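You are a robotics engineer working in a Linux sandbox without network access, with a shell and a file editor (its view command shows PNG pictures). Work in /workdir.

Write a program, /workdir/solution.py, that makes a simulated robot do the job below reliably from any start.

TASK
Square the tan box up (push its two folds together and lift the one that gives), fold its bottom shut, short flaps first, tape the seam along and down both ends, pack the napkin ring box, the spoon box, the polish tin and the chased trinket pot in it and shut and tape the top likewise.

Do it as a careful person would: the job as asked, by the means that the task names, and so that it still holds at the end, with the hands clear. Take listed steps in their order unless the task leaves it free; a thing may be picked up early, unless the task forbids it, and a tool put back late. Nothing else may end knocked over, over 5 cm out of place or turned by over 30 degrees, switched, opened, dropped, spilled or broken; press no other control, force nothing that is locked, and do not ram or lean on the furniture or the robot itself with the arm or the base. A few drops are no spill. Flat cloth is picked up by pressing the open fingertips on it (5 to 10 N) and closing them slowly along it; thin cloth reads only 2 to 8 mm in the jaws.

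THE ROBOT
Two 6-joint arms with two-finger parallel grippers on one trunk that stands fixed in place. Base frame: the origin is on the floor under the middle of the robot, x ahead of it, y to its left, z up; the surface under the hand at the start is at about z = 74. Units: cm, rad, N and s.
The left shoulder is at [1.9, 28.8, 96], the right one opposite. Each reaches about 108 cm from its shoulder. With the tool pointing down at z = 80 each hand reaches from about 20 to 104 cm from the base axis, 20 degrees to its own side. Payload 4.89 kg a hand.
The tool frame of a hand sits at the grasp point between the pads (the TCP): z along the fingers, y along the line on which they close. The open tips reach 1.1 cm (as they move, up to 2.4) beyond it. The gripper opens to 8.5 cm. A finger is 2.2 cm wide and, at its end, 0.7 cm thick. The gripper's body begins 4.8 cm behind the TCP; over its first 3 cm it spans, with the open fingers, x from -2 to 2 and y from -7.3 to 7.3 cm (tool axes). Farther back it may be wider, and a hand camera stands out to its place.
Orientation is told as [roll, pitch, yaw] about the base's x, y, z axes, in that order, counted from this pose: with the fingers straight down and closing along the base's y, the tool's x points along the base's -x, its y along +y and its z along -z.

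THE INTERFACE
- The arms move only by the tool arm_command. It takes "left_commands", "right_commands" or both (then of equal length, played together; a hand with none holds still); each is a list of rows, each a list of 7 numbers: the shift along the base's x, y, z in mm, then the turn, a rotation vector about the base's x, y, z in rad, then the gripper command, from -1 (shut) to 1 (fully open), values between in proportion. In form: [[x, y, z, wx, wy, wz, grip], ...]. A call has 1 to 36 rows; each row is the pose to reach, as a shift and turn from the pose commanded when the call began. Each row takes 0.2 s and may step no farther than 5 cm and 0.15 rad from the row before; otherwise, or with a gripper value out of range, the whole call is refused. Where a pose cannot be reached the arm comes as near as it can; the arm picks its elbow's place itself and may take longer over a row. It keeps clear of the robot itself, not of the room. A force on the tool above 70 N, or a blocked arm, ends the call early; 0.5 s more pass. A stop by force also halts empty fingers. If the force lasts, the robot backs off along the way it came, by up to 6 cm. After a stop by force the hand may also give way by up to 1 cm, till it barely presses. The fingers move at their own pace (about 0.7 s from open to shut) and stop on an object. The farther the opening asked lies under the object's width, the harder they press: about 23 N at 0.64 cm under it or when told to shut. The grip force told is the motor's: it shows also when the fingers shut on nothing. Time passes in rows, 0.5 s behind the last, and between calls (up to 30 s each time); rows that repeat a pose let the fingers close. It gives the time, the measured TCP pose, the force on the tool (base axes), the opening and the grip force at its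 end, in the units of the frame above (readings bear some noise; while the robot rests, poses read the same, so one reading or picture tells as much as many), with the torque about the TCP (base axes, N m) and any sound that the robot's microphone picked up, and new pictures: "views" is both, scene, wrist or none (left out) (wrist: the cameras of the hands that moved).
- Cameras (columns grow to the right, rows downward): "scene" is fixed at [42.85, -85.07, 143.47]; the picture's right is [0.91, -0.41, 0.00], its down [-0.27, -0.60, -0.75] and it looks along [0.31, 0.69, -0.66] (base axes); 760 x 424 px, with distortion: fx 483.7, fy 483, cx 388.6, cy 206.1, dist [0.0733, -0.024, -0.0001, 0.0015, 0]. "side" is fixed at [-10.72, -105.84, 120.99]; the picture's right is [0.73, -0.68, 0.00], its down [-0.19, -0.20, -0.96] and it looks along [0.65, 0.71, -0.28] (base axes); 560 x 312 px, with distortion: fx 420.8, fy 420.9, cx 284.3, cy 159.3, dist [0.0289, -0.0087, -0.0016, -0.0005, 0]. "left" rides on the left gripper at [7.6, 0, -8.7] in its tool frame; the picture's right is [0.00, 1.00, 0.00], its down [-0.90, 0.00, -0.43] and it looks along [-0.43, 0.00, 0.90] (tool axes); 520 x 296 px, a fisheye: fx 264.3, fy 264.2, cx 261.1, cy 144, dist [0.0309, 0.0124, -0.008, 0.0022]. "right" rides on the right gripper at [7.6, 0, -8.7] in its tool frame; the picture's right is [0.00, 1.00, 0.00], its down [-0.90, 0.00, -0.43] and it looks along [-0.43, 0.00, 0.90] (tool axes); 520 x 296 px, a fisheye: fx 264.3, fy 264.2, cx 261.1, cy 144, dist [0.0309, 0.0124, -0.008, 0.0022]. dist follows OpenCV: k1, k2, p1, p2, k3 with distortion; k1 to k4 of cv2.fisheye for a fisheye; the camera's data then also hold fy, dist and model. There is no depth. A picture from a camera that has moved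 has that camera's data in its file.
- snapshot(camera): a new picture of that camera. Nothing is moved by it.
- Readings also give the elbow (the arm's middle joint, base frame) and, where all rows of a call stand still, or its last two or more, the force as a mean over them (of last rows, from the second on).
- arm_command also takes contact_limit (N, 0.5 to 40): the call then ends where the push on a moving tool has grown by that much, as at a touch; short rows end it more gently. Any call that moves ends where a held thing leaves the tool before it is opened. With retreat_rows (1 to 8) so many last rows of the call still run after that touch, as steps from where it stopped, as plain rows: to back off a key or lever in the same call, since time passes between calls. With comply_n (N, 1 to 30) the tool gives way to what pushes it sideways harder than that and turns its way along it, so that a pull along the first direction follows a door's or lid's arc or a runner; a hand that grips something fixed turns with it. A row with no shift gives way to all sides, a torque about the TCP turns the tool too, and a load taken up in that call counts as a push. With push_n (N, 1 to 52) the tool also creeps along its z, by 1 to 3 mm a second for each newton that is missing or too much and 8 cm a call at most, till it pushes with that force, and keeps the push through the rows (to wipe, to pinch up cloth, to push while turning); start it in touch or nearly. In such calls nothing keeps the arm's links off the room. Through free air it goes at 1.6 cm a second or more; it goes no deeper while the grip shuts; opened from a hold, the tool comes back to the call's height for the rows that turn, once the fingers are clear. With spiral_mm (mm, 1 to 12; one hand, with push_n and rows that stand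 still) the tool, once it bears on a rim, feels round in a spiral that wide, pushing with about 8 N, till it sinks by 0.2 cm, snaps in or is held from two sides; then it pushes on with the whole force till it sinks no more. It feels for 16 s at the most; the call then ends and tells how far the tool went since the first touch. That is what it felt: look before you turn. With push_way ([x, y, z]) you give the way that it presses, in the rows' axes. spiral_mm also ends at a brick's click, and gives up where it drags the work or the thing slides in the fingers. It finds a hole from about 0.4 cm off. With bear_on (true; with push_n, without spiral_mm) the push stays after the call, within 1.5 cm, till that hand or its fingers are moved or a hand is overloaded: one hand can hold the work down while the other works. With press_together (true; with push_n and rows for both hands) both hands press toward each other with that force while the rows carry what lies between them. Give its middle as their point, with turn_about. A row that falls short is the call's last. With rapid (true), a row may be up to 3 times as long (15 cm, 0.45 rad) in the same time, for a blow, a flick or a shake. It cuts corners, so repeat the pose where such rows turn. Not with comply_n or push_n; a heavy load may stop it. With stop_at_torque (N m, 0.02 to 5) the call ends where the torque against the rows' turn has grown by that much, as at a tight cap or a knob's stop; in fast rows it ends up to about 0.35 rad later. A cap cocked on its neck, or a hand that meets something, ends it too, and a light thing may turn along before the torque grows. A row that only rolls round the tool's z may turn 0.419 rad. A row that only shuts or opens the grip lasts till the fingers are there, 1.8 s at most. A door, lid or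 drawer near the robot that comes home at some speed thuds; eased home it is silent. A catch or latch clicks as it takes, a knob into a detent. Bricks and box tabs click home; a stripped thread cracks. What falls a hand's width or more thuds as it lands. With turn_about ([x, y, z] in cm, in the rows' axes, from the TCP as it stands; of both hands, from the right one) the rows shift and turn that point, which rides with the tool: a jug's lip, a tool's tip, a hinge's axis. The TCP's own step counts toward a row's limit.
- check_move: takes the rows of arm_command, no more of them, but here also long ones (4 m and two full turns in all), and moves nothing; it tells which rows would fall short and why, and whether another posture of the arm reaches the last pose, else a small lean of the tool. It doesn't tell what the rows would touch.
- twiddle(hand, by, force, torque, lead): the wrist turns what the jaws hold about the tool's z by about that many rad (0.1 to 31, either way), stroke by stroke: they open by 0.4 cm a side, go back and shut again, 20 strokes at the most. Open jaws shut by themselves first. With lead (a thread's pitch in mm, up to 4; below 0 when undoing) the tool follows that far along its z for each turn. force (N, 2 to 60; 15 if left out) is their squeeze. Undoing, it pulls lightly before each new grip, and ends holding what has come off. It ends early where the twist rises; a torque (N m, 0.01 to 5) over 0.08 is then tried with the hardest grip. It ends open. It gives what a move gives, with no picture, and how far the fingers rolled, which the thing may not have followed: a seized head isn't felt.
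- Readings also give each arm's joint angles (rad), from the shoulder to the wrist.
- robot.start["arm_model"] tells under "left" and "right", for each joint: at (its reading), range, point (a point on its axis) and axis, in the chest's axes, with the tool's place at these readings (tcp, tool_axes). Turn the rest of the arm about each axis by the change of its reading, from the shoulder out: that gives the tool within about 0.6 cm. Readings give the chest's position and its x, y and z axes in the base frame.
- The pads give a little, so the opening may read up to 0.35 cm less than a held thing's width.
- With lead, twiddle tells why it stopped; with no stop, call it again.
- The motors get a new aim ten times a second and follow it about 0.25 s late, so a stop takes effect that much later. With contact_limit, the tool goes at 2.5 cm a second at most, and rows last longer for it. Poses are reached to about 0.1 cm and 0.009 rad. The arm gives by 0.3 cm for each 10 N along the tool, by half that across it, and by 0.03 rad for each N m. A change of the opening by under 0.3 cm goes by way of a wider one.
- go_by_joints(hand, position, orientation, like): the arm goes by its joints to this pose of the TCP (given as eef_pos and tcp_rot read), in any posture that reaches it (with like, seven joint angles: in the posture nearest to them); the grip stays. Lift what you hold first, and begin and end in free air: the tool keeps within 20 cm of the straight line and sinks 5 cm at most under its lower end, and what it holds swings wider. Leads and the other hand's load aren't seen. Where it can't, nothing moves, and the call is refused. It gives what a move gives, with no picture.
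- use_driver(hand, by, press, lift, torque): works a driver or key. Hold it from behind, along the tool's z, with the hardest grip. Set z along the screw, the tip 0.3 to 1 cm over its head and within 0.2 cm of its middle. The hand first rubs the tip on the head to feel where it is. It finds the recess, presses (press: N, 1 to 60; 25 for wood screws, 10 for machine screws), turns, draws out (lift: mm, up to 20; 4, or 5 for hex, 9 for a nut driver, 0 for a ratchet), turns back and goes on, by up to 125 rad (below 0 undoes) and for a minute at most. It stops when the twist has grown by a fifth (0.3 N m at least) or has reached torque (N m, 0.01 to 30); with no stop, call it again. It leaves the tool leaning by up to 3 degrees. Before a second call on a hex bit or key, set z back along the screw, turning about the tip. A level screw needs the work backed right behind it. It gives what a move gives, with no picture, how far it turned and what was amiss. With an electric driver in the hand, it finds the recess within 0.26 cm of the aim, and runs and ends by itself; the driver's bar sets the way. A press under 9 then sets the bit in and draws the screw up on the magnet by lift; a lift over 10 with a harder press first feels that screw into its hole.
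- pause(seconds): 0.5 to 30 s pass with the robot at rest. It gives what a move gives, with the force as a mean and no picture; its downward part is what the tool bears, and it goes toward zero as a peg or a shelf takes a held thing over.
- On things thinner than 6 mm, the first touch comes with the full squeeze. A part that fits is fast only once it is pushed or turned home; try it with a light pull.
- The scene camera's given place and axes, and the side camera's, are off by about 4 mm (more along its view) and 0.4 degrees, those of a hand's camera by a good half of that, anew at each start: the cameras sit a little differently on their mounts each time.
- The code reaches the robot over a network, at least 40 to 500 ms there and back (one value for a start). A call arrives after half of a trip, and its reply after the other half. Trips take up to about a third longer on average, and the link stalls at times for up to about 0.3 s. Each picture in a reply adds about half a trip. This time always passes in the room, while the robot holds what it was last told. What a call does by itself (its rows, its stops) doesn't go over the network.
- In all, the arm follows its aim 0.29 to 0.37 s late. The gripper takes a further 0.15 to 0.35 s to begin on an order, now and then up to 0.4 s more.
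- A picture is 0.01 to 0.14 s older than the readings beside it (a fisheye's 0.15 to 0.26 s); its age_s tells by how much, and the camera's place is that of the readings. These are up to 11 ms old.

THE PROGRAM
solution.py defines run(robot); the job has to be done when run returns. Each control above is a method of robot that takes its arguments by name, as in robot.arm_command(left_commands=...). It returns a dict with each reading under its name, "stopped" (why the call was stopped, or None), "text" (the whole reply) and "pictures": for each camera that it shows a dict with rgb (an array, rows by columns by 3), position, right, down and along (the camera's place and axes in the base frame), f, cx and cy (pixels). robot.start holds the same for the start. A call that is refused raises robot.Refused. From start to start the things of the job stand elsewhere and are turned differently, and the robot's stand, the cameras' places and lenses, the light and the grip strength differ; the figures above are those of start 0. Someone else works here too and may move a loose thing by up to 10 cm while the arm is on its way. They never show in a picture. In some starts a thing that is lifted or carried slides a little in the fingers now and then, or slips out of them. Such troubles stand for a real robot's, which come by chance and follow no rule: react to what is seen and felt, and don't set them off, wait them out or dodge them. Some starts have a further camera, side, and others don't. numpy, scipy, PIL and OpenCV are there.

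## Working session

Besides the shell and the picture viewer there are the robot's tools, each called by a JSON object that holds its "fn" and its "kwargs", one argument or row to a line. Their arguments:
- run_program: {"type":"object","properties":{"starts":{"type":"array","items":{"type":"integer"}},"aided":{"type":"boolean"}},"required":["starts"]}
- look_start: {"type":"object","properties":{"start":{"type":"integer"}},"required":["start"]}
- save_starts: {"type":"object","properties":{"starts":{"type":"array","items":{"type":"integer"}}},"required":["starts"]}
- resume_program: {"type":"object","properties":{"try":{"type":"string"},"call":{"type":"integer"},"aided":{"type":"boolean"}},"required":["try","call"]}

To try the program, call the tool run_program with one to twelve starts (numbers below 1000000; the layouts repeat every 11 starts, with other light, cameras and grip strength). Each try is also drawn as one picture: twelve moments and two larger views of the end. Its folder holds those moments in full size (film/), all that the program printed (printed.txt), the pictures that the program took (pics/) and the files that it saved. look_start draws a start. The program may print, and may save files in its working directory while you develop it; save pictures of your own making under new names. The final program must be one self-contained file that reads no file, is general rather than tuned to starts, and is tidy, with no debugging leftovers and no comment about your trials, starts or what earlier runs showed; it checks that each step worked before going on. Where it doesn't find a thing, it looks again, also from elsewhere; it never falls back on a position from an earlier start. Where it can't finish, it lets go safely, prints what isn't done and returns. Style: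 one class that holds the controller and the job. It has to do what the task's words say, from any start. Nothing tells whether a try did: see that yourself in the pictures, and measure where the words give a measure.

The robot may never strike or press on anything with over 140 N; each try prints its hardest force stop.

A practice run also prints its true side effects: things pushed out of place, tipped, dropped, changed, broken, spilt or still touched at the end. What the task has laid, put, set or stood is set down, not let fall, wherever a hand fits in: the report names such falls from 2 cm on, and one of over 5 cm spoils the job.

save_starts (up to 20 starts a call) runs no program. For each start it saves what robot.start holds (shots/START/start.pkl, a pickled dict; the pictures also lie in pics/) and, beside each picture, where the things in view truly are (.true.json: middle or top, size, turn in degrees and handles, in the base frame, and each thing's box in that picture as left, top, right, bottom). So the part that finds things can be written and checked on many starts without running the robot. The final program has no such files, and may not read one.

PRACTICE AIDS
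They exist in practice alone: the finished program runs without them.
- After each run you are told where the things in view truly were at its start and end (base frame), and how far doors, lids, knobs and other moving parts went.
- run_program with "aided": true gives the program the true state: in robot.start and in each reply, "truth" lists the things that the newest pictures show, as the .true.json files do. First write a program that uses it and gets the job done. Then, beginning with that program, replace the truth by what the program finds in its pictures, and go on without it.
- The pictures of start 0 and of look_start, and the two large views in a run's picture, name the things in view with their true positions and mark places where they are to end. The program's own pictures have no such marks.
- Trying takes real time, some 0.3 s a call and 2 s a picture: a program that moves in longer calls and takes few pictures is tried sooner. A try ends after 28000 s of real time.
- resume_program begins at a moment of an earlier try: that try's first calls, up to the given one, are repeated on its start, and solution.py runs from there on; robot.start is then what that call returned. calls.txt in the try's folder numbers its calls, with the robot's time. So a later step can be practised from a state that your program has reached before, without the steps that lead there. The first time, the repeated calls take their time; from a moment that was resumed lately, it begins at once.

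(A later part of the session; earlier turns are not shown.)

```bash
cd /workdir && sed -n 470,900p solution.py
```

```text
class Packer:
    """Drives both arms through the job. A step that goes wrong raises RuntimeError and is tried again."""

    def __init__(self, robot):
        self.robot = robot
        self.reading = robot.start
        self.aim = {hand: self.measured(hand) for hand in SIDE}
        self.held = {}
        self.heard = ""
        self.wood = {}
        self.place = {}
        self.shape = {}
        self.table = np.ones(GRID.shape[:2], np.uint8)
        self.bench = None
        self.rim = None
        self.bottom_shut = False
        self.gun_home = None
        self.grip = GUN_GRIP
        self.gun_weight = None
        self.roller_offset = None
        self.item_grip = None
        self.packed = []
        self.lost = set()
        self.troubles = 0

    # Moving

    def measured(self, hand):
        axes = Rotation.from_euler("xyz", self.reading[hand + "_tcp_rot"]).as_matrix() @ DOWN
        return Pose(np.array(self.reading[hand + "_eef_pos"], float), axes, self.reading[hand + "_finger_gap"])

    def force(self, hand):
        return np.array(self.reading.get(hand + "_mean force", self.reading[hand + "_wrist_force"]), float)

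    def settle(self, *hands):
        """Takes the measured poses as the commanded ones."""
        for hand in hands:
            self.aim[hand] = self.measured(hand)._replace(gap=self.aim[hand].gap)

    def rows(self, ways, step, spin):
        """Cuts ways, each a pose for one or both hands, into rows of at most step cm and spin degrees."""
        now = {hand: self.aim[hand] for hand in SIDE if any(hand in way for way in ways)}
        rows = []
        for way in ways:
            goal = {**now, **way}
            sweeps = {hand: sweep(hand, now[hand], goal[hand]) for hand in now}
            count = max(max(np.linalg.norm(goal[hand].at - now[hand].at) / step, sweeps[hand][1] / spin)
                        for hand in now)
            for part in np.linspace(0, 1, int(count) + 2)[1:]:
                rows.append({hand: sweeps[hand][0](part) for hand in now})
            now = goal
        return rows

    def command(self, hand, pose):
        aim = self.aim[hand]
        rotation = Rotation.from_matrix(pose.axes @ aim.axes.T).as_rotvec()
        return [float(value) for value in (*(pose.at - aim.at) * 10, *rotation, min(2 * pose.gap / OPEN - 1, 1))]

    def move(self, *ways, step=4.5, spin=8.0, hold=0, touch=None):
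        """Takes the hands through the ways. With touch (N) it ends at a contact, and then returns True."""
        rows = self.rows(ways, step, spin)
        rows += rows[-1:] * hold
        while rows:
            batch = rows[:36]
            call = {hand + "_commands": [self.command(hand, row[hand]) for row in batch] for hand in batch[0]}
            self.reading = self.robot.arm_command(**call, **({"contact_limit": touch} if touch else {}))
            self.aim.update(batch[-1])
            text, stopped = self.reading["text"], self.reading["stopped"]
            self.heard += " ".join(re.findall(r"heard:.*", text))
            if not stopped and "short by" not in text:
                rows = rows[len(batch):]
                continue
            self.settle(*SIDE)
            if not stopped:
                raise RuntimeError("a pose is out of reach")
            if "as much as was asked" in stopped:
                return True
            if "held thing left" not in stopped:
                raise RuntimeError("a hand ran into something")
            self.check_hold()
            rows = self.rows(rows[int(re.search(r"row (\d+)", stopped).group(1)) - 1:], step, spin)
        return False

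    def check_hold(self):
        for hand, name in list(self.held.items()):
            if self.measured(hand).gap < 1.5:
                self.lost.add(self.held.pop(hand))
                raise RuntimeError(f"the {name} slipped out of the fingers")

    def ceiling(self):
        """A height of the TCP at which the hands pass over everything that they work on."""
        return max(part[:, 2].max() for part in self.shape.get(BOX, [Z[None] * TABLE])) + 9

    def lifted(self, way):
        """The way, taken up to the ceiling."""
        return {hand: within_reach(hand, shifted(pose, Z * max(self.ceiling() - pose.at[2], 0)))
                for hand, pose in way.items()}

    def travel(self, way, **options):
        """Takes the hands up, across and down to a way."""
        self.move(self.lifted({hand: self.aim[hand] for hand in way}), self.lifted(way), way, **options)

    def press(self, way, force):
        """Lets the fingertips bear down with about that force from poses in which they just touch."""
        self.move(raised(way, -force * GIVE * 0.8), step=0.5, hold=3)
        self.bear(way, force)

    def bear(self, hands, force):
        for _ in range(5):
            missing = {hand: force - self.force(hand)[2] for hand in hands}
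            if max(map(abs, missing.values())) < force / 4:
                return
            self.move({hand: shifted(self.aim[hand], -Z * np.clip(missing[hand] * GIVE, -0.5, 0.6)) for hand in hands},
                      step=0.5, hold=3)
        if min(self.force(hand)[2] for hand in hands) < force / 3:
            raise RuntimeError("the fingers do not bear on the card")

    # Seeing

    def look(self, *hands):
        self.settle(*hands)
        return [self.view(hand) for hand in hands]

    def view(self, hand):
        picture = self.robot.snapshot(camera=hand)["pictures"][hand]
        rgb, valid = straightened(picture)
        log = np.log(rgb + 3)
        tint = np.dstack([log[..., 0] - log[..., 1], log[..., 2] - log[..., 1], log.mean(axis=2)])
        axes = np.column_stack([picture[key] for key in ("right", "down", "along")])
        view = View(np.array(picture["position"], float), axes, None, tint[..., 2], valid)
        if hand not in self.wood:
            spots = grid_at(0)[40:100:2, 70:250:2]
            seen = sample(view, tint, spots)[sample(view, valid, spots) > 0.99]
            self.wood[hand] = np.median(seen, axis=0)
            for _ in range(4):
                distance = np.linalg.norm((seen - self.wood[hand])[:, :2], axis=1)
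                self.wood[hand] = np.median(seen[distance <= np.median(distance)], axis=0)
        pose = self.measured(hand)
        own = outline(view, carried(hand_parts(pose.gap)[:7], pose), 5)
        return view._replace(colours=colour_classes(tint - self.wood[hand]), free=np.uint8(valid > own))

    def others(self, *names):
        return [part for name, parts in self.shape.items() if name not in {*names, *self.lost} for part in parts]

    def proofs(self, views, colour, *names):
        """The evidence for a colour, blanked where known things other than the named ones are."""
        return [(view, evidence(view, colour, self.others(*names))) for view in views]

    def carton(self, place):
        return box_shape(place, self.rim) if self.rim else tube_shape(place, self.bottom_shut)

    def note(self, name, place):
        place = self.place[name] = np.array(place, float)
        if name == BOX:
            self.shape[name] = self.carton(place)
        elif name == GUN:
            self.shape[name] = lying_gun(gun_parts(), place)
        else:
            self.shape[name] = self.standing(leaflet_parts() if name == LEAFLET else item_parts(name), place)

    def inside(self, place):
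        """Whether a place is in the box as it stands top up."""
        if self.rim != LOW_RIM:
            return False
        across, along, _ = (point(place) - point(self.place[BOX])) @ turn(Z, self.place[BOX][2])
        return abs(across) < HALF_WIDE and abs(along) < HALF_LONG

    def standing(self, parts, place):
        return [part + Z * FLOOR * self.inside(place) for part in placed(parts, place)]

    def match(self, name, proofs, shape, guesses, steps, least=0.55):
        """Fits a thing to the evidence and notes its place if it stands out there."""
        place = fit(proofs, shape, guesses, steps)
        found = contrast(proofs, shape(place)) > least
        if found:
            self.note(name, place)
            self.lost.discard(name)
        return found

    def see_gun(self, views):
        """Finds the gun; after a fall it may rest on its roll."""
        hub = blob(self.proofs(views, "orange", GUN), 5, 6, 9)
        fallen = GUN in self.lost or (GUN in self.place and self.place[GUN][3])
        guesses = [[*(hub - lying_gun([GUN_ROLL], [0, 0, yaw, roll])[0][:2]), yaw, roll]
                   for yaw in range(-180, 180, 20) for roll in ((0, ON_ROLL) if fallen else (0,))]
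        return self.match(GUN, self.proofs(views, "blue", GUN), partial(gun_face, views[0]), guesses, [1, 1, 5, 0])

    def see_leaflet(self, views):
        proofs = self.proofs(views, "paper", LEAFLET)
        places = [[x, y, 0] for x in range(100, 126, 4) for y in range(-50, 21, 10)]
        best = max(places, key=lambda place: contrast(proofs, placed(leaflet_foot(), place)))
        return self.match(LEAFLET, proofs, lambda place: placed(leaflet_foot(), place), [best], [1.5, 3, 4], 0.4)

    def see_flat_carton(self, views):
        """Finds the flat carton; the slots between its flaps lie nearer to the fold that stays down."""
        proofs = self.proofs(views, "card", BOX)
        middle = blob(proofs, 1, 13, 24)
        guesses = [[*(middle + (turn(Z, yaw) @ Y)[:2] * HALF_WIDE), yaw, FLAT] for yaw in range(-75, 90, 30)]
        if not self.match(BOX, proofs, tube_shape, guesses, [2, 2, 8, 0], 0.8):
            return False

        def slot_depth(place):
            spots = placed([block(np.r_[-12:-6:0.5, 6.5:12.5:0.5], np.arange(-5.5, -2.4, 0.1), (1.1,))], place)[0]
            profiles = [sample(view, view.light, spots.reshape(24, -1, 3)).mean(axis=0) for view in views]
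            return sum(np.median(profile) - profile.min() for profile in profiles)

        x, y, yaw, _ = self.place[BOX]
        turned = [x + 2 * HALF_WIDE * sin(yaw), y - 2 * HALF_WIDE * cos(yaw), yaw % 360 - 180, FLAT]
        self.note(BOX, max([x, y, (yaw + 180) % 360 - 180, FLAT], turned, key=slot_depth))
        return True

    def see_box(self, views):
        """Finds the opened carton again, lying or standing, within a hand's width of where it was."""
        proofs = self.proofs(views, "card", BOX, LEAFLET, *self.packed)
        proofs = [(view, proof * (outline(view, [part for name in self.packed for part in self.shape[name]], 3) == 0))
                  for view, proof in proofs]
        known = self.place[BOX]
        rough = fit(proofs, self.carton, [known], [3, 3, 6] + [0] * (len(known) - 3))
        folds = [5 if fold < LEVEL else 0 for fold in known[4:]]
        skew = 0 if self.bottom_shut else 3 if self.rim else 8
        return self.match(BOX, proofs, self.carton, [rough], [0.6, 0.6, 2, skew] + folds, 0.75)

    def see_item(self, name, views, in_box=False):
        """Finds an item on the table or in the box."""
        colour = "gleam" if name == POT and in_box else COLOUR[name]
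        proofs = self.proofs(views, colour, name, *([] if colour == "metal" else [BOX]))
        if in_box:
            room = placed([block((-7.3, 7.3), (-10.9, 10.9), (FLOOR, 6 if name == POT else 9))], self.place[BOX])
            proofs = [(view, np.where(outline(view, room), proof, np.float32(-1))) for view, proof in proofs]
        length, _, height = SIZE[name]
        spot = blob(proofs, 0.75 * height, length / 2 - 0.4, length / 2 + 1.5, self.table)
        guesses = [[*spot, yaw] for yaw in ([0] if name in ROUND else [0, 45, 90, 135])]
        return self.match(name, proofs, partial(self.standing, item_face(name)), guesses,
                          [1, 1, 0 if name in ROUND else 12], 0.33 if in_box else 0.55)

    def see_among_others(self, name, views, in_box=False):
        """Finds an item, and its neighbours anew. The pot comes last, as what gleams beside the others."""
        items = [item for item in SIZE if item == name or (item in self.packed) == in_box]
        return {item: self.see_item(item, views, in_box) for item in items}[name]

    def search(self, name, see, ways):
        """Looks from each of the ways in turn until see finds the thing."""
        for way in ways:
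            self.travel(way, hold=2)
            if see(self.look(*way)):
                return
        raise RuntimeError(f"the {name} is not to be seen")

    def box_views(self):
        """Ways from which both hands see the box obliquely."""
        middle = point(self.place[BOX], 48)
        return [{hand: lookout(middle - turn(Z, -side * yaw) @ X * distance, -side * yaw, pitch)
                 for hand, side in SIDE.items()} for yaw, distance, pitch in ((55, 33, 26), (40, 38, 29), (70, 30, 22))]

    def find_box(self):
        self.search(BOX, self.see_box, self.box_views())

    def find_gun(self):
        self.search(GUN, self.see_gun, overviews(RIGHT))

    def look_into_box(self, name):
        """Whether the left hand sees an item in the box from above."""
        self.travel({LEFT: lookout(point(self.in_box(0, 7), 38), self.place[BOX][2] - 90, -7)}, hold=2)
        return self.see_among_others(name, self.look(LEFT), True)

    def find_item(self, name):
        if self.rim != LOW_RIM or not self.look_into_box(name):
            ways = overviews(LEFT) + [{LEFT: lookout((86, 28, 112), -90, 0)}] + overviews(RIGHT)
            self.search(name, partial(self.see_among_others, name), ways)

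    def survey(self):
        """Finds the things and the bare table, and picks the place to work at."""
        for way in overviews(LEFT, RIGHT):
            self.travel(way, hold=2)
            views = self.look(LEFT, RIGHT)
            if GUN not in self.place:
                self.see_gun(views[1:])
            if BOX not in self.place:
                self.see_flat_carton(views)
            if LEAFLET not in self.place:
                self.see_leaflet(views)
            for name in SIZE:
                if name not in self.place:
                    self.see_item(name, views[:1])
            missing = [name for name in (GUN, BOX, *SIZE) if name not in self.place]
            if not missing:
                break
        else:
            raise RuntimeError(f"the {missing[0]} is not to be seen")
        wood = [np.maximum(view.colours["wood"], outline(view, self.others(BOX), 3)) * view.free for view in views]
        bare = np.max([sample(view, np.maximum(seen, view.colours["card"] * view.free), grid_at(0))
                       for view, seen in zip(views, wood)], axis=0)
        self.table = np.uint8(cv2.medianBlur(np.uint8(bare * 255), 9) > 127)
        edge = np.median(GRID[self.table[:, 70:250].argmax(axis=0), 0, 0])
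        self.gun_home = self.place[GUN]
        beside_gun = max(part[:, 1].max() for part in self.shape[GUN]) + 31
        self.bench = np.array([max(73.0, edge + 13), max(-7.0, beside_gun), 0.0])

    # Handling the items

    def grip_pose(self, name, place, yaw, pitch, roll, shift=0.0):
        """The pose for taking an item, shifted along it, with the fingers a little apart from it."""
        _, width, height = SIZE[name]
        axes = facing(place[2] + yaw, pitch, roll)
        base = self.standing([X * shift], place)[0]
        foot = max(height - 2.3, 0.7) if name != POT else 0.8
        pose = touching(axes, width, base + Z * foot)
        contact = base + Z * (foot + min(height, 3.2 if name == POT else height)) / 2
        pad = pose.at + axes[:, 2] * (contact - pose.at)[2] / axes[2, 2]
        return shifted(pose, contact - pad, width + (1.3 if self.inside(place) else 2))

    def approach(self, place, pose):
        """The poses that lead to one at an item's place: along the fingers, or upright down the middle of the box."""
        if not self.inside(place):
            return [shifted(pose, -pose.axes[:, 2] * APPROACH * part) for part in (1, 0.6, 0.3, 0)]
        across, along, _ = turn(Z, self.place[BOX][2]).T
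        upright = turn(along, np.degrees(np.arctan2(pose.axes[:, 2] @ across, -pose.axes[2, 2]))) @ pose.axes
        middle = Pose(pose.at - across * ((pose.at - point(self.place[BOX])) @ across), upright, pose.gap)
        return [shifted(middle, Z * PLUNGE), shifted(middle, Z * 5.5), shifted(pose, Z * 3.5), pose]

    def obstacles(self, name, place):
        """The solids around an item at a place; in the box, its walls and open flaps are taken as thick."""
        if not self.inside(place):
            return faces(self.others(name))
        high = (0, LOW_RIM + FLAP)
        walls = [block((HALF_WIDE, 30), (-30, 30), high), block((-30, 30), (HALF_LONG, 30), high)]
        return faces(self.others(name, BOX) + placed(walls + [wall * (-1, -1, 1) for wall in walls], self.place[BOX]))

    def follow(self, poses, shut=False, **options):
        """Takes the left hand through some poses."""
        return self.move(*({LEFT: pose._replace(gap=0) if shut else pose} for pose in poses), **options)

    def choose_grip(self, name, place, solids, packing):
        """The best (yaw, pitch, roll, shift) for an item, or None. For packing, the hand needs a certain pitch."""
        yaws = range(0, 360, 15) if name in ROUND else (0, 180)
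        if packing:
            grips, rooms = product(yaws, [PACKING_PITCH[name]], [0], [0]), [1.0]
        elif self.inside(place):
            lengthwise = [yaw for yaw in yaws if abs(sin(place[2] + yaw - self.place[BOX][2])) > 0.8]
            shifts = [0] if name in ROUND else (0, -2, 2, -3.5, 3.5)
            grips, rooms = product(lengthwise, range(-24, 33, 8), range(-24, 25, 4), shifts), [0.4, 0.0, -0.3]
        else:
            pitches = range(-45, 46, 15) if name in ROUND else range(-50, 41, 5)
            grips, rooms = product(yaws, pitches, (0, -8, 8, -15, 15), [0]), [1.0, 0.2]

        def cost(grip):
            joints = arm_joints(LEFT, paths[grip][-1])
            return np.inf if joints is None else np.abs([*grip[1:], joints[5]]) @ (1, 4, 5, 4)

        paths = {grip: self.approach(place, self.grip_pose(name, place, *grip)) for grip in grips}
        return next((grip for least, grip in product(rooms, sorted(paths, key=cost))
                     if has_room(LEFT, paths[grip], solids, least)), None)

    def choose_slide(self, name):
        """A pose of the shut fingertips on top of an item, and a shift that takes it toward free room."""
        place = self.place[name]
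        solids = self.obstacles(name, place)
        length, width, height = SIZE[name]
        if self.inside(place):
            goal, steps, rooms = self.place[BOX][:2], (2, 3.5, 5), (0.1, -0.4)
            leans = product(self.place[BOX][2] + np.array([-90, 90]), (0, -15, 15, 30), range(-24, 25, 4))
        else:
            goal, steps, rooms = np.array([78, 26]), (4, 8), (0.1,)
            leans = product(range(-180, 180, 30), (0, -10, 10, -25, 25, -50, 50), [0])
        rim = skin(item_parts(name), 2.0)
        shifts = [turn(Z, yaw) @ X * step for yaw in range(0, 360, 15) for step in steps]
        shifts = [shift for shift in shifts if clearance(self.standing([rim], place + shift)[0], solids) > 0.1]
        shifts.sort(key=lambda shift: np.linalg.norm((place + shift)[:2] - goal))
        spine = self.standing([block(np.array([0, -0.45, 0.45]) * (length - width), [0], [height])], place)[0]
        leans = sorted(leans, key=lambda lean: np.hypot(*lean[1:]))
        for least, shift, lead, spot, lean in product(rooms, shifts[:12:2], (-0.15, 0.1, 0.3),
                                                      spine[:1 if name in ROUND else 3], leans):
            start = touching(facing(*lean), 0, spot + unit(shift) * lead * width)
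            if has_room(LEFT, self.approach(place, shifted(start, shift)) + self.approach(place, start), solids, least):
                return start, shift
        raise RuntimeError(f"there is no way to take the {name}")

    def slide(self, name):
        """Slides an item that cannot be gripped, under the shut fingertips."""
        place = self.place[name]
        self.lost.add(name)
        start, shift = self.choose_slide(name)
        entry, *path = self.approach(place, start)
        self.travel({LEFT: entry}, hold=1)
        self.follow([*path[:-1], shifted(start, Z), shifted(start, -Z * 0.8)], step=0.4, spin=3, touch=4)
        if self.aim[LEFT].at[2] < start.at[2] + 6:
            self.bear([LEFT], 6)
            self.follow([shifted(self.aim[LEFT], shift)], step=0.4, touch=15)
            self.note(name, place + shift)
        self.withdraw(place)
        self.find_item(name)

    def withdraw(self, place):
        """Takes the left hand away from an item's place."""
        self.follow(self.approach(place, shifted(self.aim[LEFT], Z * 0.4))[::-1], step=1, spin=5)

    def pick(self, name, packing):
        """Takes an item with the left hand, after a last look from close by. False if it lies badly for packing."""
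        seen_afar = None
        for _ in range(7):
            place = self.place[name]
            grip = self.choose_grip(name, place, self.obstacles(name, place), packing)
            if packing and (grip is None or self.inside(place)):
                return False
            if grip is None:
                self.slide(name)
                continue
            path = self.approach(place, self.grip_pose(name, place, *grip))
            self.travel({LEFT: path[0]}, hold=2)
            if not self.see_item(name, self.look(LEFT), self.inside(place)) and place is not seen_afar:
                self.find_item(name)
                seen_afar = self.place[name]
                continue
            self.place[name][2] = place[2] + (self.place[name][2] - place[2] + 90) % 180 - 90
            pose = self.grip_pose(name, self.place[name], *grip)
            if np.linalg.norm(pose.at - path[-1].at) > 1.8 or abs(self.place[name][2] - place[2]) > 10:
                continue
            if not self.inside(place):
                path = self.approach(place, pose)
                self.follow(path[1:2])
            if self.follow(path[1:], step=0.5, spin=3, touch=6):
                self.follow([shifted(self.aim[LEFT], Z * 0.3)])
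            pose = self.aim[LEFT]
            if pose.at[2] < path[-1].at[2] + (4 if self.inside(place) else 1):
                self.follow([pose._replace(gap=0)], hold=2)
                if 2 < self.measured(LEFT).gap < SIZE[name][1] + 0.6:
                    self.held[LEFT], self.item_grip = name, grip
                    lift = path[2::-1] if self.inside(place) else [shifted(pose, Z * 2)]
                    self.follow(lift, shut=True, step=1, spin=5)
                    return True
                self.follow([pose], hold=1)
```

```bash
cd /workdir && sed -n 900,1275p solution.py
```

```text
                self.follow([pose], hold=1)
            self.withdraw(place)
        raise RuntimeError(f"the fingers miss the {name}")

    def lower(self, pose):
        """Lowers the item in the left hand toward a pose until it bears. False if it bears well above that."""
        self.check_hold()
        self.move({LEFT: shifted(pose, -Z * 1.0, 0)}, step=0.25, touch=3)
        return self.aim[LEFT].at[2] < pose.at[2] + 1

    def let_go_of_item(self, place):
        self.note(self.held.pop(LEFT), place)
        self.move({LEFT: self.aim[LEFT]._replace(gap=self.measured(LEFT).gap + 1.0)}, hold=2)
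        self.withdraw(place)

    def drag_path(self):
        """Places of the flat carton on its way to the bench, turning when that keeps it clearest."""
        start = self.place[BOX]
        ends = [place[:2] - (turn(Z, place[2]) @ Y)[:2] * HALF_WIDE for place in (start, self.bench)]

        def path(lag):
            places = []
            for part in np.linspace(0, 1, 13):
                yaw = start[2] * (1 - part ** lag)
                middle = ends[0] + (ends[1] - ends[0]) * part
                places.append([*(middle + (turn(Z, yaw) @ Y)[:2] * HALF_WIDE), yaw, FLAT])
            return places

        solids = faces(self.others(BOX, *SIZE))
        rim = skin([block((-HALF_TUBE, HALF_TUBE), (-26, 11), (0.2, 0.8))], 1.5)
        return max(map(path, (1, 2, 4, 0.6)),
                   key=lambda places: min(2, clearance(np.vstack([placed([rim], p)[0] for p in places[1:]]), solids)))

    def work_zone(self):
        """The solids that the items have to keep out of, and those that will be in the way of packing."""
        zone = placed([block((-15, 15), (-30, 18), (0, 5))], self.bench)
        if not self.rim:
            zone += [np.vstack(tube_shape(place)) for place in self.drag_path()]
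        return faces(zone), faces(placed([block((-9, 9), (-12.5, 12.5), (0, LOW_RIM + FLAP))], self.bench))

    def lies_well(self, name, place, zone, box):
        """Whether an item at a place is out of the way and can be taken from there into the box."""
        points = placed([skin(item_parts(name), 2.0)], place)[0]
        return (clearance(points * (1, 1, 0) + Z * (TABLE + 0.5), zone) > 1.5
                and self.choose_grip(name, place, box + faces(self.others(name, BOX)), True) is not None)

    def parking_places(self, name, zone, box):
        """Free places for an item, the best first."""
        free = self.table.copy()
        for part in self.others(name):
            cv2.fillConvexPoly(free, cv2.convexHull(np.int32((part[:, 1::-1] - GRID[0, 0, ::-1]) / CELL)), 0)
        room = cv2.distanceTransform(free, cv2.DIST_L2, 5) * CELL
        length, width, _ = SIZE[name]
        now = self.place[name]
        choices = []
        for x, y, yaw in product(range(62, 94, 2), range(12, 48, 2), [0] if name in ROUND else range(-90, 91, 30)):
            place = np.array([x, y, now[2] + yaw])
            spine = placed([np.outer(np.linspace(-0.5, 0.5, 5), X * (length - width))], place)[0]
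            around = room[tuple(np.int32((spine[:, :2] - GRID[0, 0]) / CELL).T)].min() - width / 2
            if around > 2:
                choices.append((np.hypot(*(place - now)[:2]) + abs(yaw) / 15 - 8 * min(around, 4.5), tuple(place)))
        return (np.array(place) for _, place in sorted(choices)
                if self.lies_well(name, np.array(place), zone, box)
                and self.lies_well(name, place + np.array([0.8, -0.8, 0]), zone, box))

    def put_aside(self):
        """Sets the item in the left hand down where it is out of the way and within easy reach."""
        name = self.held[LEFT]
        solids = faces(self.others(name))
        places = (place for place in self.parking_places(name, *self.work_zone())
                  if has_room(LEFT, self.approach(place, self.grip_pose(name, place, *self.item_grip)), solids, 0.8))
        place = next(places, self.place[name])
        pose = self.grip_pose(name, place, *self.item_grip)
        self.travel({LEFT: shifted(pose, Z * 3, 0)}, step=2.5, hold=1)
        self.lower(pose)
        self.let_go_of_item(place)

    def park(self, name):
        self.pick(name, False)
        self.put_aside()

    def clear_bench(self):
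        """Parks the items that lie in the carton's way, the leftmost first."""
        zone, box = self.work_zone()
        for _ in range(2 * len(SIZE)):
            astray = [name for name in SIZE if not self.lies_well(name, self.place[name], zone, box)]
            if not astray:
                return
            self.park(max(astray, key=lambda name: self.place[name][1]))
        raise RuntimeError("there is no room for the items")

    # Squaring the carton up

    def find_flat_carton(self):
        self.search(BOX, self.see_flat_carton, overviews(LEFT, RIGHT))

    def draw_carton_in(self):
        """Slides the flat carton to the bench under two fingertips, its folds to the left and right."""
        for _ in range(5):
            self.find_flat_carton()
            off = self.place[BOX][:3] - self.bench
            if np.hypot(*off[:2]) < 1.5 and abs(off[2]) < 4:
                return
            self.clear_bench()
            places = [place for place in self.drag_path() if abs(place[2] - off[2]) < 75]
            ways = [{} for _ in places]
            for hand, side in SIDE.items():
                spot = turn(Z, np.clip(off[2], -35, 35) - off[2]) @ Y * side * 10.5 - Y * HALF_WIDE + Z * 1.1
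                for pitch in range(20, 61, 5):
                    axes = facing(-side * 45, pitch) @ turn(Z, -side * 90)
                    poses = [touching(axes, 0, placed([spot], place)[0]) for place in places]
                    if reaches(hand, shifted(poses[0], Z * 8), *poses):
                        break
                for way, pose in zip(ways, poses):
                    way[hand] = pose
            self.travel(raised(ways[0], 1.5))
            self.press(ways[0], 10)
            sunk = {hand: self.aim[hand].at - ways[0][hand].at for hand in SIDE}
            self.move(*({hand: shifted(way[hand], sunk[hand]) for hand in SIDE} for way in ways), step=1.2)
            self.move(raised(self.aim, 3), step=1)
        raise RuntimeError("the carton does not slide into place")

    def wall_pusher(self, angle, squeeze=0.0):
        """The right hand's pose against the rising end wall when that stands at an angle."""
        if angle <= 90:
            tip = Y * (-10.9 - 15 * cos(angle)) + Z * (0.1 + 15 * sin(angle) - min(1.5, angle / 11.5))
        else:
            tip = Y * (-11.3 - 13.4 * cos(angle)) + Z * (0.3 + 13.4 * sin(angle))
        place = self.place[BOX]
        return Pose(placed([tip + Y * (squeeze - 1.1) + Z * tip_reach(6)], place)[0], facing(place[2] + 90), 6)

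    def fold_stop(self, lean):
        """The left hand's pose against the fold that stays on the table."""
        place = self.place[BOX]
        axes = facing(place[2] - 90, lean)
        corner = placed([Y * 11.05 + Z * (0.1 + 2.2 * sin(lean))], place)[0]
        return Pose(corner - axes @ (-1.1, 0, tip_reach(6)), axes, 6)

    def lift_fold(self, force):
        """Pushes the folds together with a force and lifts the right one, or lays it back if the carton stays flat."""
        def way(angle):
            return {LEFT: self.fold_stop(np.clip((angle - 40) / 2, 0, 22)),
                    RIGHT: self.wall_pusher(angle, squeeze * min(1, 5.5 / angle))}

        def resists():
            return self.force(RIGHT)[1] < -24

        squeeze = 2.6
        self.move({RIGHT: self.wall_pusher(4, squeeze)}, step=0.15, hold=3)
        if resists():
            squeeze += np.clip((force + self.force(RIGHT)[1]) / FOLD_STIFFNESS, 0, 2.4)
        self.move(way(5), step=0.15, hold=3)
        self.move(*map(way, (6, 7, 9, 12, 15, 20, 30, 38)), step=0.6)
        if resists():
            self.move(*({RIGHT: self.wall_pusher(angle)} for angle in (20, 10, 2)), step=0.6)
        else:
            self.move(*map(way, (50, 60, 70, 83)), step=0.6, hold=5)
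            self.move(*({RIGHT: self.wall_pusher(angle)} for angle in (70, 55, 40, 25)), step=1.2)

    def push_folds(self, force):
        """Sets a hand down beside each fold, unless one lands on the card, and tries to open the carton."""
        wide = {LEFT: shifted(self.fold_stop(0), Y * 1.3), RIGHT: self.wall_pusher(0, -1.3)}
        self.travel(raised(wide, 2.5), hold=1)
        self.settle(*SIDE)
        if self.move(wide, step=0.4, touch=8) and max(self.aim[hand].at[2] - wide[hand].at[2] for hand in SIDE) > 0.4:
            return
        self.move({LEFT: self.fold_stop(0), RIGHT: self.wall_pusher(0)}, step=0.4)
        self.note(BOX, [*self.place[BOX][:3], 2 * AJAR])
        self.lift_fold(force)
        self.move({hand: shifted(self.aim[hand], Y * side + Z * 3) for hand, side in SIDE.items()})
        self.find_box()

    def open_carton(self):
        """Pushes the two folds together, harder each time, and lifts the one that gives."""
        for force in (48, 55, 60):
            if self.place[BOX][3] < AJAR:
                self.draw_carton_in()
                self.push_folds(force)
        if self.place[BOX][3] < AJAR:
            raise RuntimeError("the carton stays flat")

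    def square_carton(self):
        """Pins the carton by a flap and bends it past square, so that it springs back to square."""
        for _ in range(3):
            place = self.place[BOX]
            pin = touching(facing(place[2], 42), 0, placed([X * (1.8 - HALF_TUBE) - Y * 2 + Z * CARD], place)[0])
            outside = shifted(pin, Z * 2 - X * 4)
            first = max(place[3] - 15, 10)
            self.travel({LEFT: outside, RIGHT: self.wall_pusher(first, -1)})
            self.move({LEFT: shifted(pin, Z * 1.0)}, step=1.5)
            self.press({LEFT: pin}, 25)
            self.move(*({RIGHT: self.wall_pusher(angle)} for angle in np.linspace(first, 138, 20)), step=0.8, hold=25)
            self.move(*({RIGHT: self.wall_pusher(angle)} for angle in np.linspace(130, 65, 12)), step=1.5)
            self.move({LEFT: shifted(pin, Z * 1.5)}, {LEFT: outside}, step=1.2)
            self.note(BOX, [*place[:3], 85])
            self.find_box()
            if self.place[BOX][3] > 78:
                return
        raise RuntimeError("the carton does not stay square")

    # Turning the box

    def carry_box(self, stations):
        """Clamps the box at the first of some (middle, yaw, pitches), carries it through them and lets go."""
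        middle, yaw, pitches = stations[0]
        self.travel(clamp(middle + Z * 7, yaw, pitches, 18))
        self.move(clamp(middle, yaw, pitches, 13), step=1.8)
        half = 11.0
        for _ in range(4):
            self.move(clamp(middle, yaw, pitches, half), step=0.4, hold=3)
            squeeze = (self.force(LEFT) - self.force(RIGHT)) @ turn(Z, yaw) @ Y / 2
            if 7 < squeeze < 15:
                break
            half += (squeeze - 10.5) * GIVE
        else:
            self.move(clamp(middle, yaw, pitches, 14), step=1)
            raise RuntimeError("the hands do not get hold of the box")
        self.move(*(clamp(*station, half) for station in stations[1:-1]), step=1.5, spin=5)
        self.move(clamp(*stations[-1], half), step=0.4, hold=1)
        middle, yaw, pitches = stations[-1]
        self.move(clamp(middle, yaw, pitches, 12.5), step=0.5)
        self.move(clamp(middle + Z * 5, yaw, np.clip(pitches, 0, 40), 17), step=2)

    def tip_box(self, rim):
        """Turns the box a quarter away from the robot, to stand with its rim at a height or, with None, to lie."""
        if rim == self.rim:
            return
        if self.rim:
            self.set_box(0)
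        place = self.place[BOX]
        before, after = (height - WALL / 2 if height else HALF_WIDE + CARD / 2 for height in (self.rim, rim))
        start, end = point(place, before), point(self.bench, after)
        if not self.rim:
            start -= turn(Z, place[2]) @ Y * HALF_WIDE * cos(place[3])
        stations = [(start, place[2], (58, 58)), (start + Z * 1.5, place[2], (58, 58))]
        for angle in range(0, 91, 10):
            height = 1.5 + before * cos(angle) + after * sin(angle)
            stations.append((point(self.bench, height), 0, (58 - angle, 58 - angle)))
        self.carry_box(stations + [(end, 0, (-32, -32))])
        self.rim = rim
        self.note(BOX, [*self.bench, 0, 0, 0, 0, 0] if rim else [*self.bench, 90])
        self.find_box()

    def set_box(self, offset):
        """Sets the standing box down at an offset (x, y, yaw) from the bench, unless it stands there."""
        for _ in range(3):
            place, height = self.place[BOX], max(self.rim - WALL / 2, 7.5)
            off = place[:3] - self.bench - offset
            if np.hypot(*off[:2]) < 3 and abs(off[2]) < 6:
                return
            places = np.linspace(place[:3], self.bench + offset, 7)
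            self.carry_box([(point(each, height + lift), each[2], (0, 30))
                            for each, lift in [(places[0], 0), *product(places, [0.8]), (places[-1], 0)]])
            self.note(BOX, [*places[-1], *place[3:]])
            self.find_box()
        raise RuntimeError("the box does not stand where it should")

    # Folding

    def fold_flaps(self, out, offset, height, lean, last, in_turn=False):
        """Folds two facing flaps in and lets the creases set; out points to the left hand's flap. False if they jam."""
        middle = point(self.place[BOX], height)

        def way(hands, fold, radius=None):
            radius = radius or np.interp(fold, [0, 90, 135], [5.3, 5.0, 4.5])
            pitch = np.interp(fold, [100, 170], [lean, 0])
            return {hand: flap_pusher(facing(-90 * side, pitch), out * side, middle + out * side * offset, fold, radius)
                    for hand, side in SIDE.items() if hand in hands}

        for hands in ([RIGHT], [LEFT]) if in_turn else [SIDE]:
            self.travel(way(hands, -25, 11))
            self.move(way(hands, -35, 6.5), step=1.5)
            if self.move(*(way(hands, fold) for fold in range(-20, 61, 10)), step=0.5, touch=16):
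                self.move(way(hands, -10), way(hands, -10, 11), step=1.8)
                return False
            self.move(*(way(hands, fold) for fold in range(64, 89, 6)), step=0.7)
        self.move(*(way(SIDE, fold) for fold in np.linspace(88, last, 8)), step=0.7, hold=35)
        felt = min(np.linalg.norm(self.force(hand)) for hand in SIDE)
        self.move(*(way(SIDE, fold) for fold in np.linspace(last, 30, 8)), way(SIDE, 20, 11), step=1.8)
        if felt < 1.5:
            raise RuntimeError("a flap was missed")
        return True

    def fold_short_flaps(self):
        """Bends the short flaps far in, so that they spring back to about level."""
        place = self.place[BOX]
        last = 153 if self.packed else 161
        if not self.fold_flaps(turn(Z, place[2]) @ Y, HALF_LONG, self.rim - 0.45, 20, last):
            raise RuntimeError("the short flaps jam")
        self.note(BOX, [*place[:4], LEVEL, LEVEL, *place[6:]])
        self.find_box()

    def pin_short_flaps(self):
        """Holds both short flaps level under the left hand's open fingers."""
        pin = {LEFT: touching(facing(self.place[BOX][2] - 180), OPEN, point(self.in_box(4.7, 0), self.rim - 0.8))}
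        self.travel(raised(pin, 3))
        self.move(pin, step=0.6)

    def fold_long_flaps(self):
        """Creases the long flaps; they spring back half way and are held down again for the tape.

        They jam on a short flap that stands too high. Only the packed box is heavy enough to fold them in turn.
        """
        def fold(in_turn):
            return self.fold_flaps(turn(Z, self.place[BOX][2]) @ X, HALF_WIDE, self.rim - 0.05, 30, 92, in_turn)

        self.set_box(TAPING_PLACE)
        if not fold(False):
            self.find_box()
            if self.packed:
                self.pin_short_flaps()
            else:
                self.fold_short_flaps()
            if not fold(bool(self.packed)):
                raise RuntimeError("the long flaps jam on the short ones")
        self.note(BOX, [*self.place[BOX][:6], 53, 53])
        self.find_box()
        if min(self.place[BOX][6:]) < 35:
            raise RuntimeError("a long flap still stands up")

    # Taping

    def gun_pose(self, origin, axes):
        """The right hand's pose that puts the gun at an origin with some axes."""
        return Pose(origin + axes @ (self.grip[0], *GUN_GRIP[1:3]), axes @ facing(180, -self.grip[3]), 0)

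    def upright_gun(self, roller, lean=0.0):
        """The pose with the gun's roller at a point and its handle above it, leaning along the seam."""
        along = turn(Z, self.place[BOX][2]) @ Y
        ahead, up = -Z * cos(lean) - along * sin(lean), Z * sin(lean) - along * cos(lean)
        axes = np.column_stack([ahead, up, np.cross(ahead, up)])
        return self.gun_pose(roller - axes @ GUN_ROLLER, axes)

    def gun_above(self, pose, height):
        """The pose, raised or lowered so that the gun is at a height over the table."""
        return shifted(pose, Z * (TABLE + height - np.vstack(held_gun(gun_parts(), pose, self.grip))[:, 2].min()))

    def see_grip(self, steps):
        """Measures where and at what pitch the right hand holds the gun; False if it has slid far."""
        shape = partial(held_gun, gun_blue(), self.measured(RIGHT))
        proofs = [(view, evidence(view, "blue")) for view in self.look(RIGHT)]
        grip = fit(proofs, shape, [self.grip - (slid, 0, 0, 0) for slid in (0, 3, 6)], steps)
        if contrast(proofs, shape(grip)) < 0.6:
            return False
        self.grip = grip
        return np.all(abs(grip - GUN_GRIP) < (2, 1, 1, 20))

    def handle_pose(self):
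        """The pose for taking the gun by its handle; None if it does not lie well for that."""
        place, solids = self.place[GUN], faces(self.others(GUN))
        if place[3] or cos(place[2]) < 0.5:
            return None
        spot = lying_gun([GUN_GRIP[:3]], place)[0]
        poses = (Pose(spot, facing(place[2] + 180 + skew, -GUN_GRIP[3]), 4.5) for skew in GUN_SKEWS)
        return next((pose for pose in poses if has_room(RIGHT, [pose, shifted(pose, Z * 10)], solids, 0.5)), None)

    def righting_path(self):
        """The right hand's poses, if any, that take the gun from above, to free room, round and toward lying flat."""
        def frame(hub, yaw, roll):
            spot, middle = lying_gun([hold, GUN_ROLL], [0, 0, yaw, roll])
            return spot + point(hub) - point(middle), turn(Z, yaw) @ gun_rest(roll)[0]

        place, free = self.place[GUN], self.bench + RIGHTING_PLACE
        hold, gap, gripped = (GUN_ROLL_GRIP, OPEN, 3) if place[3] else (GUN_GRIP[:3], 5.5, 1)
        solids = faces(self.others(GUN) + self.shape[GUN][gripped:])
        first = frame(lying_gun([GUN_ROLL], place)[0], *place[2:])
        for pitch, side, last in product(sorted(range(-50, 51, 10), key=abs), (180, 0), (10, -10, 30, -30)):
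            frames = [first, *(frame(free, yaw, place[3]) for yaw in np.linspace(place[2], last, 16)),
                      frame(free, last, 0.58 * place[3])]
            path = [Pose(spot, axes @ first[1].T @ facing(place[2] + side, pitch), gap) for spot, axes in frames]
            if has_room(RIGHT, [path[0], shifted(path[0], Z * 10)], solids, 0) and reaches(RIGHT, *path):
                return path
        return []

    def slide_gun(self):
        """Slides a gun that cannot be gripped toward free room, with the shut fingertips on its roll."""
```

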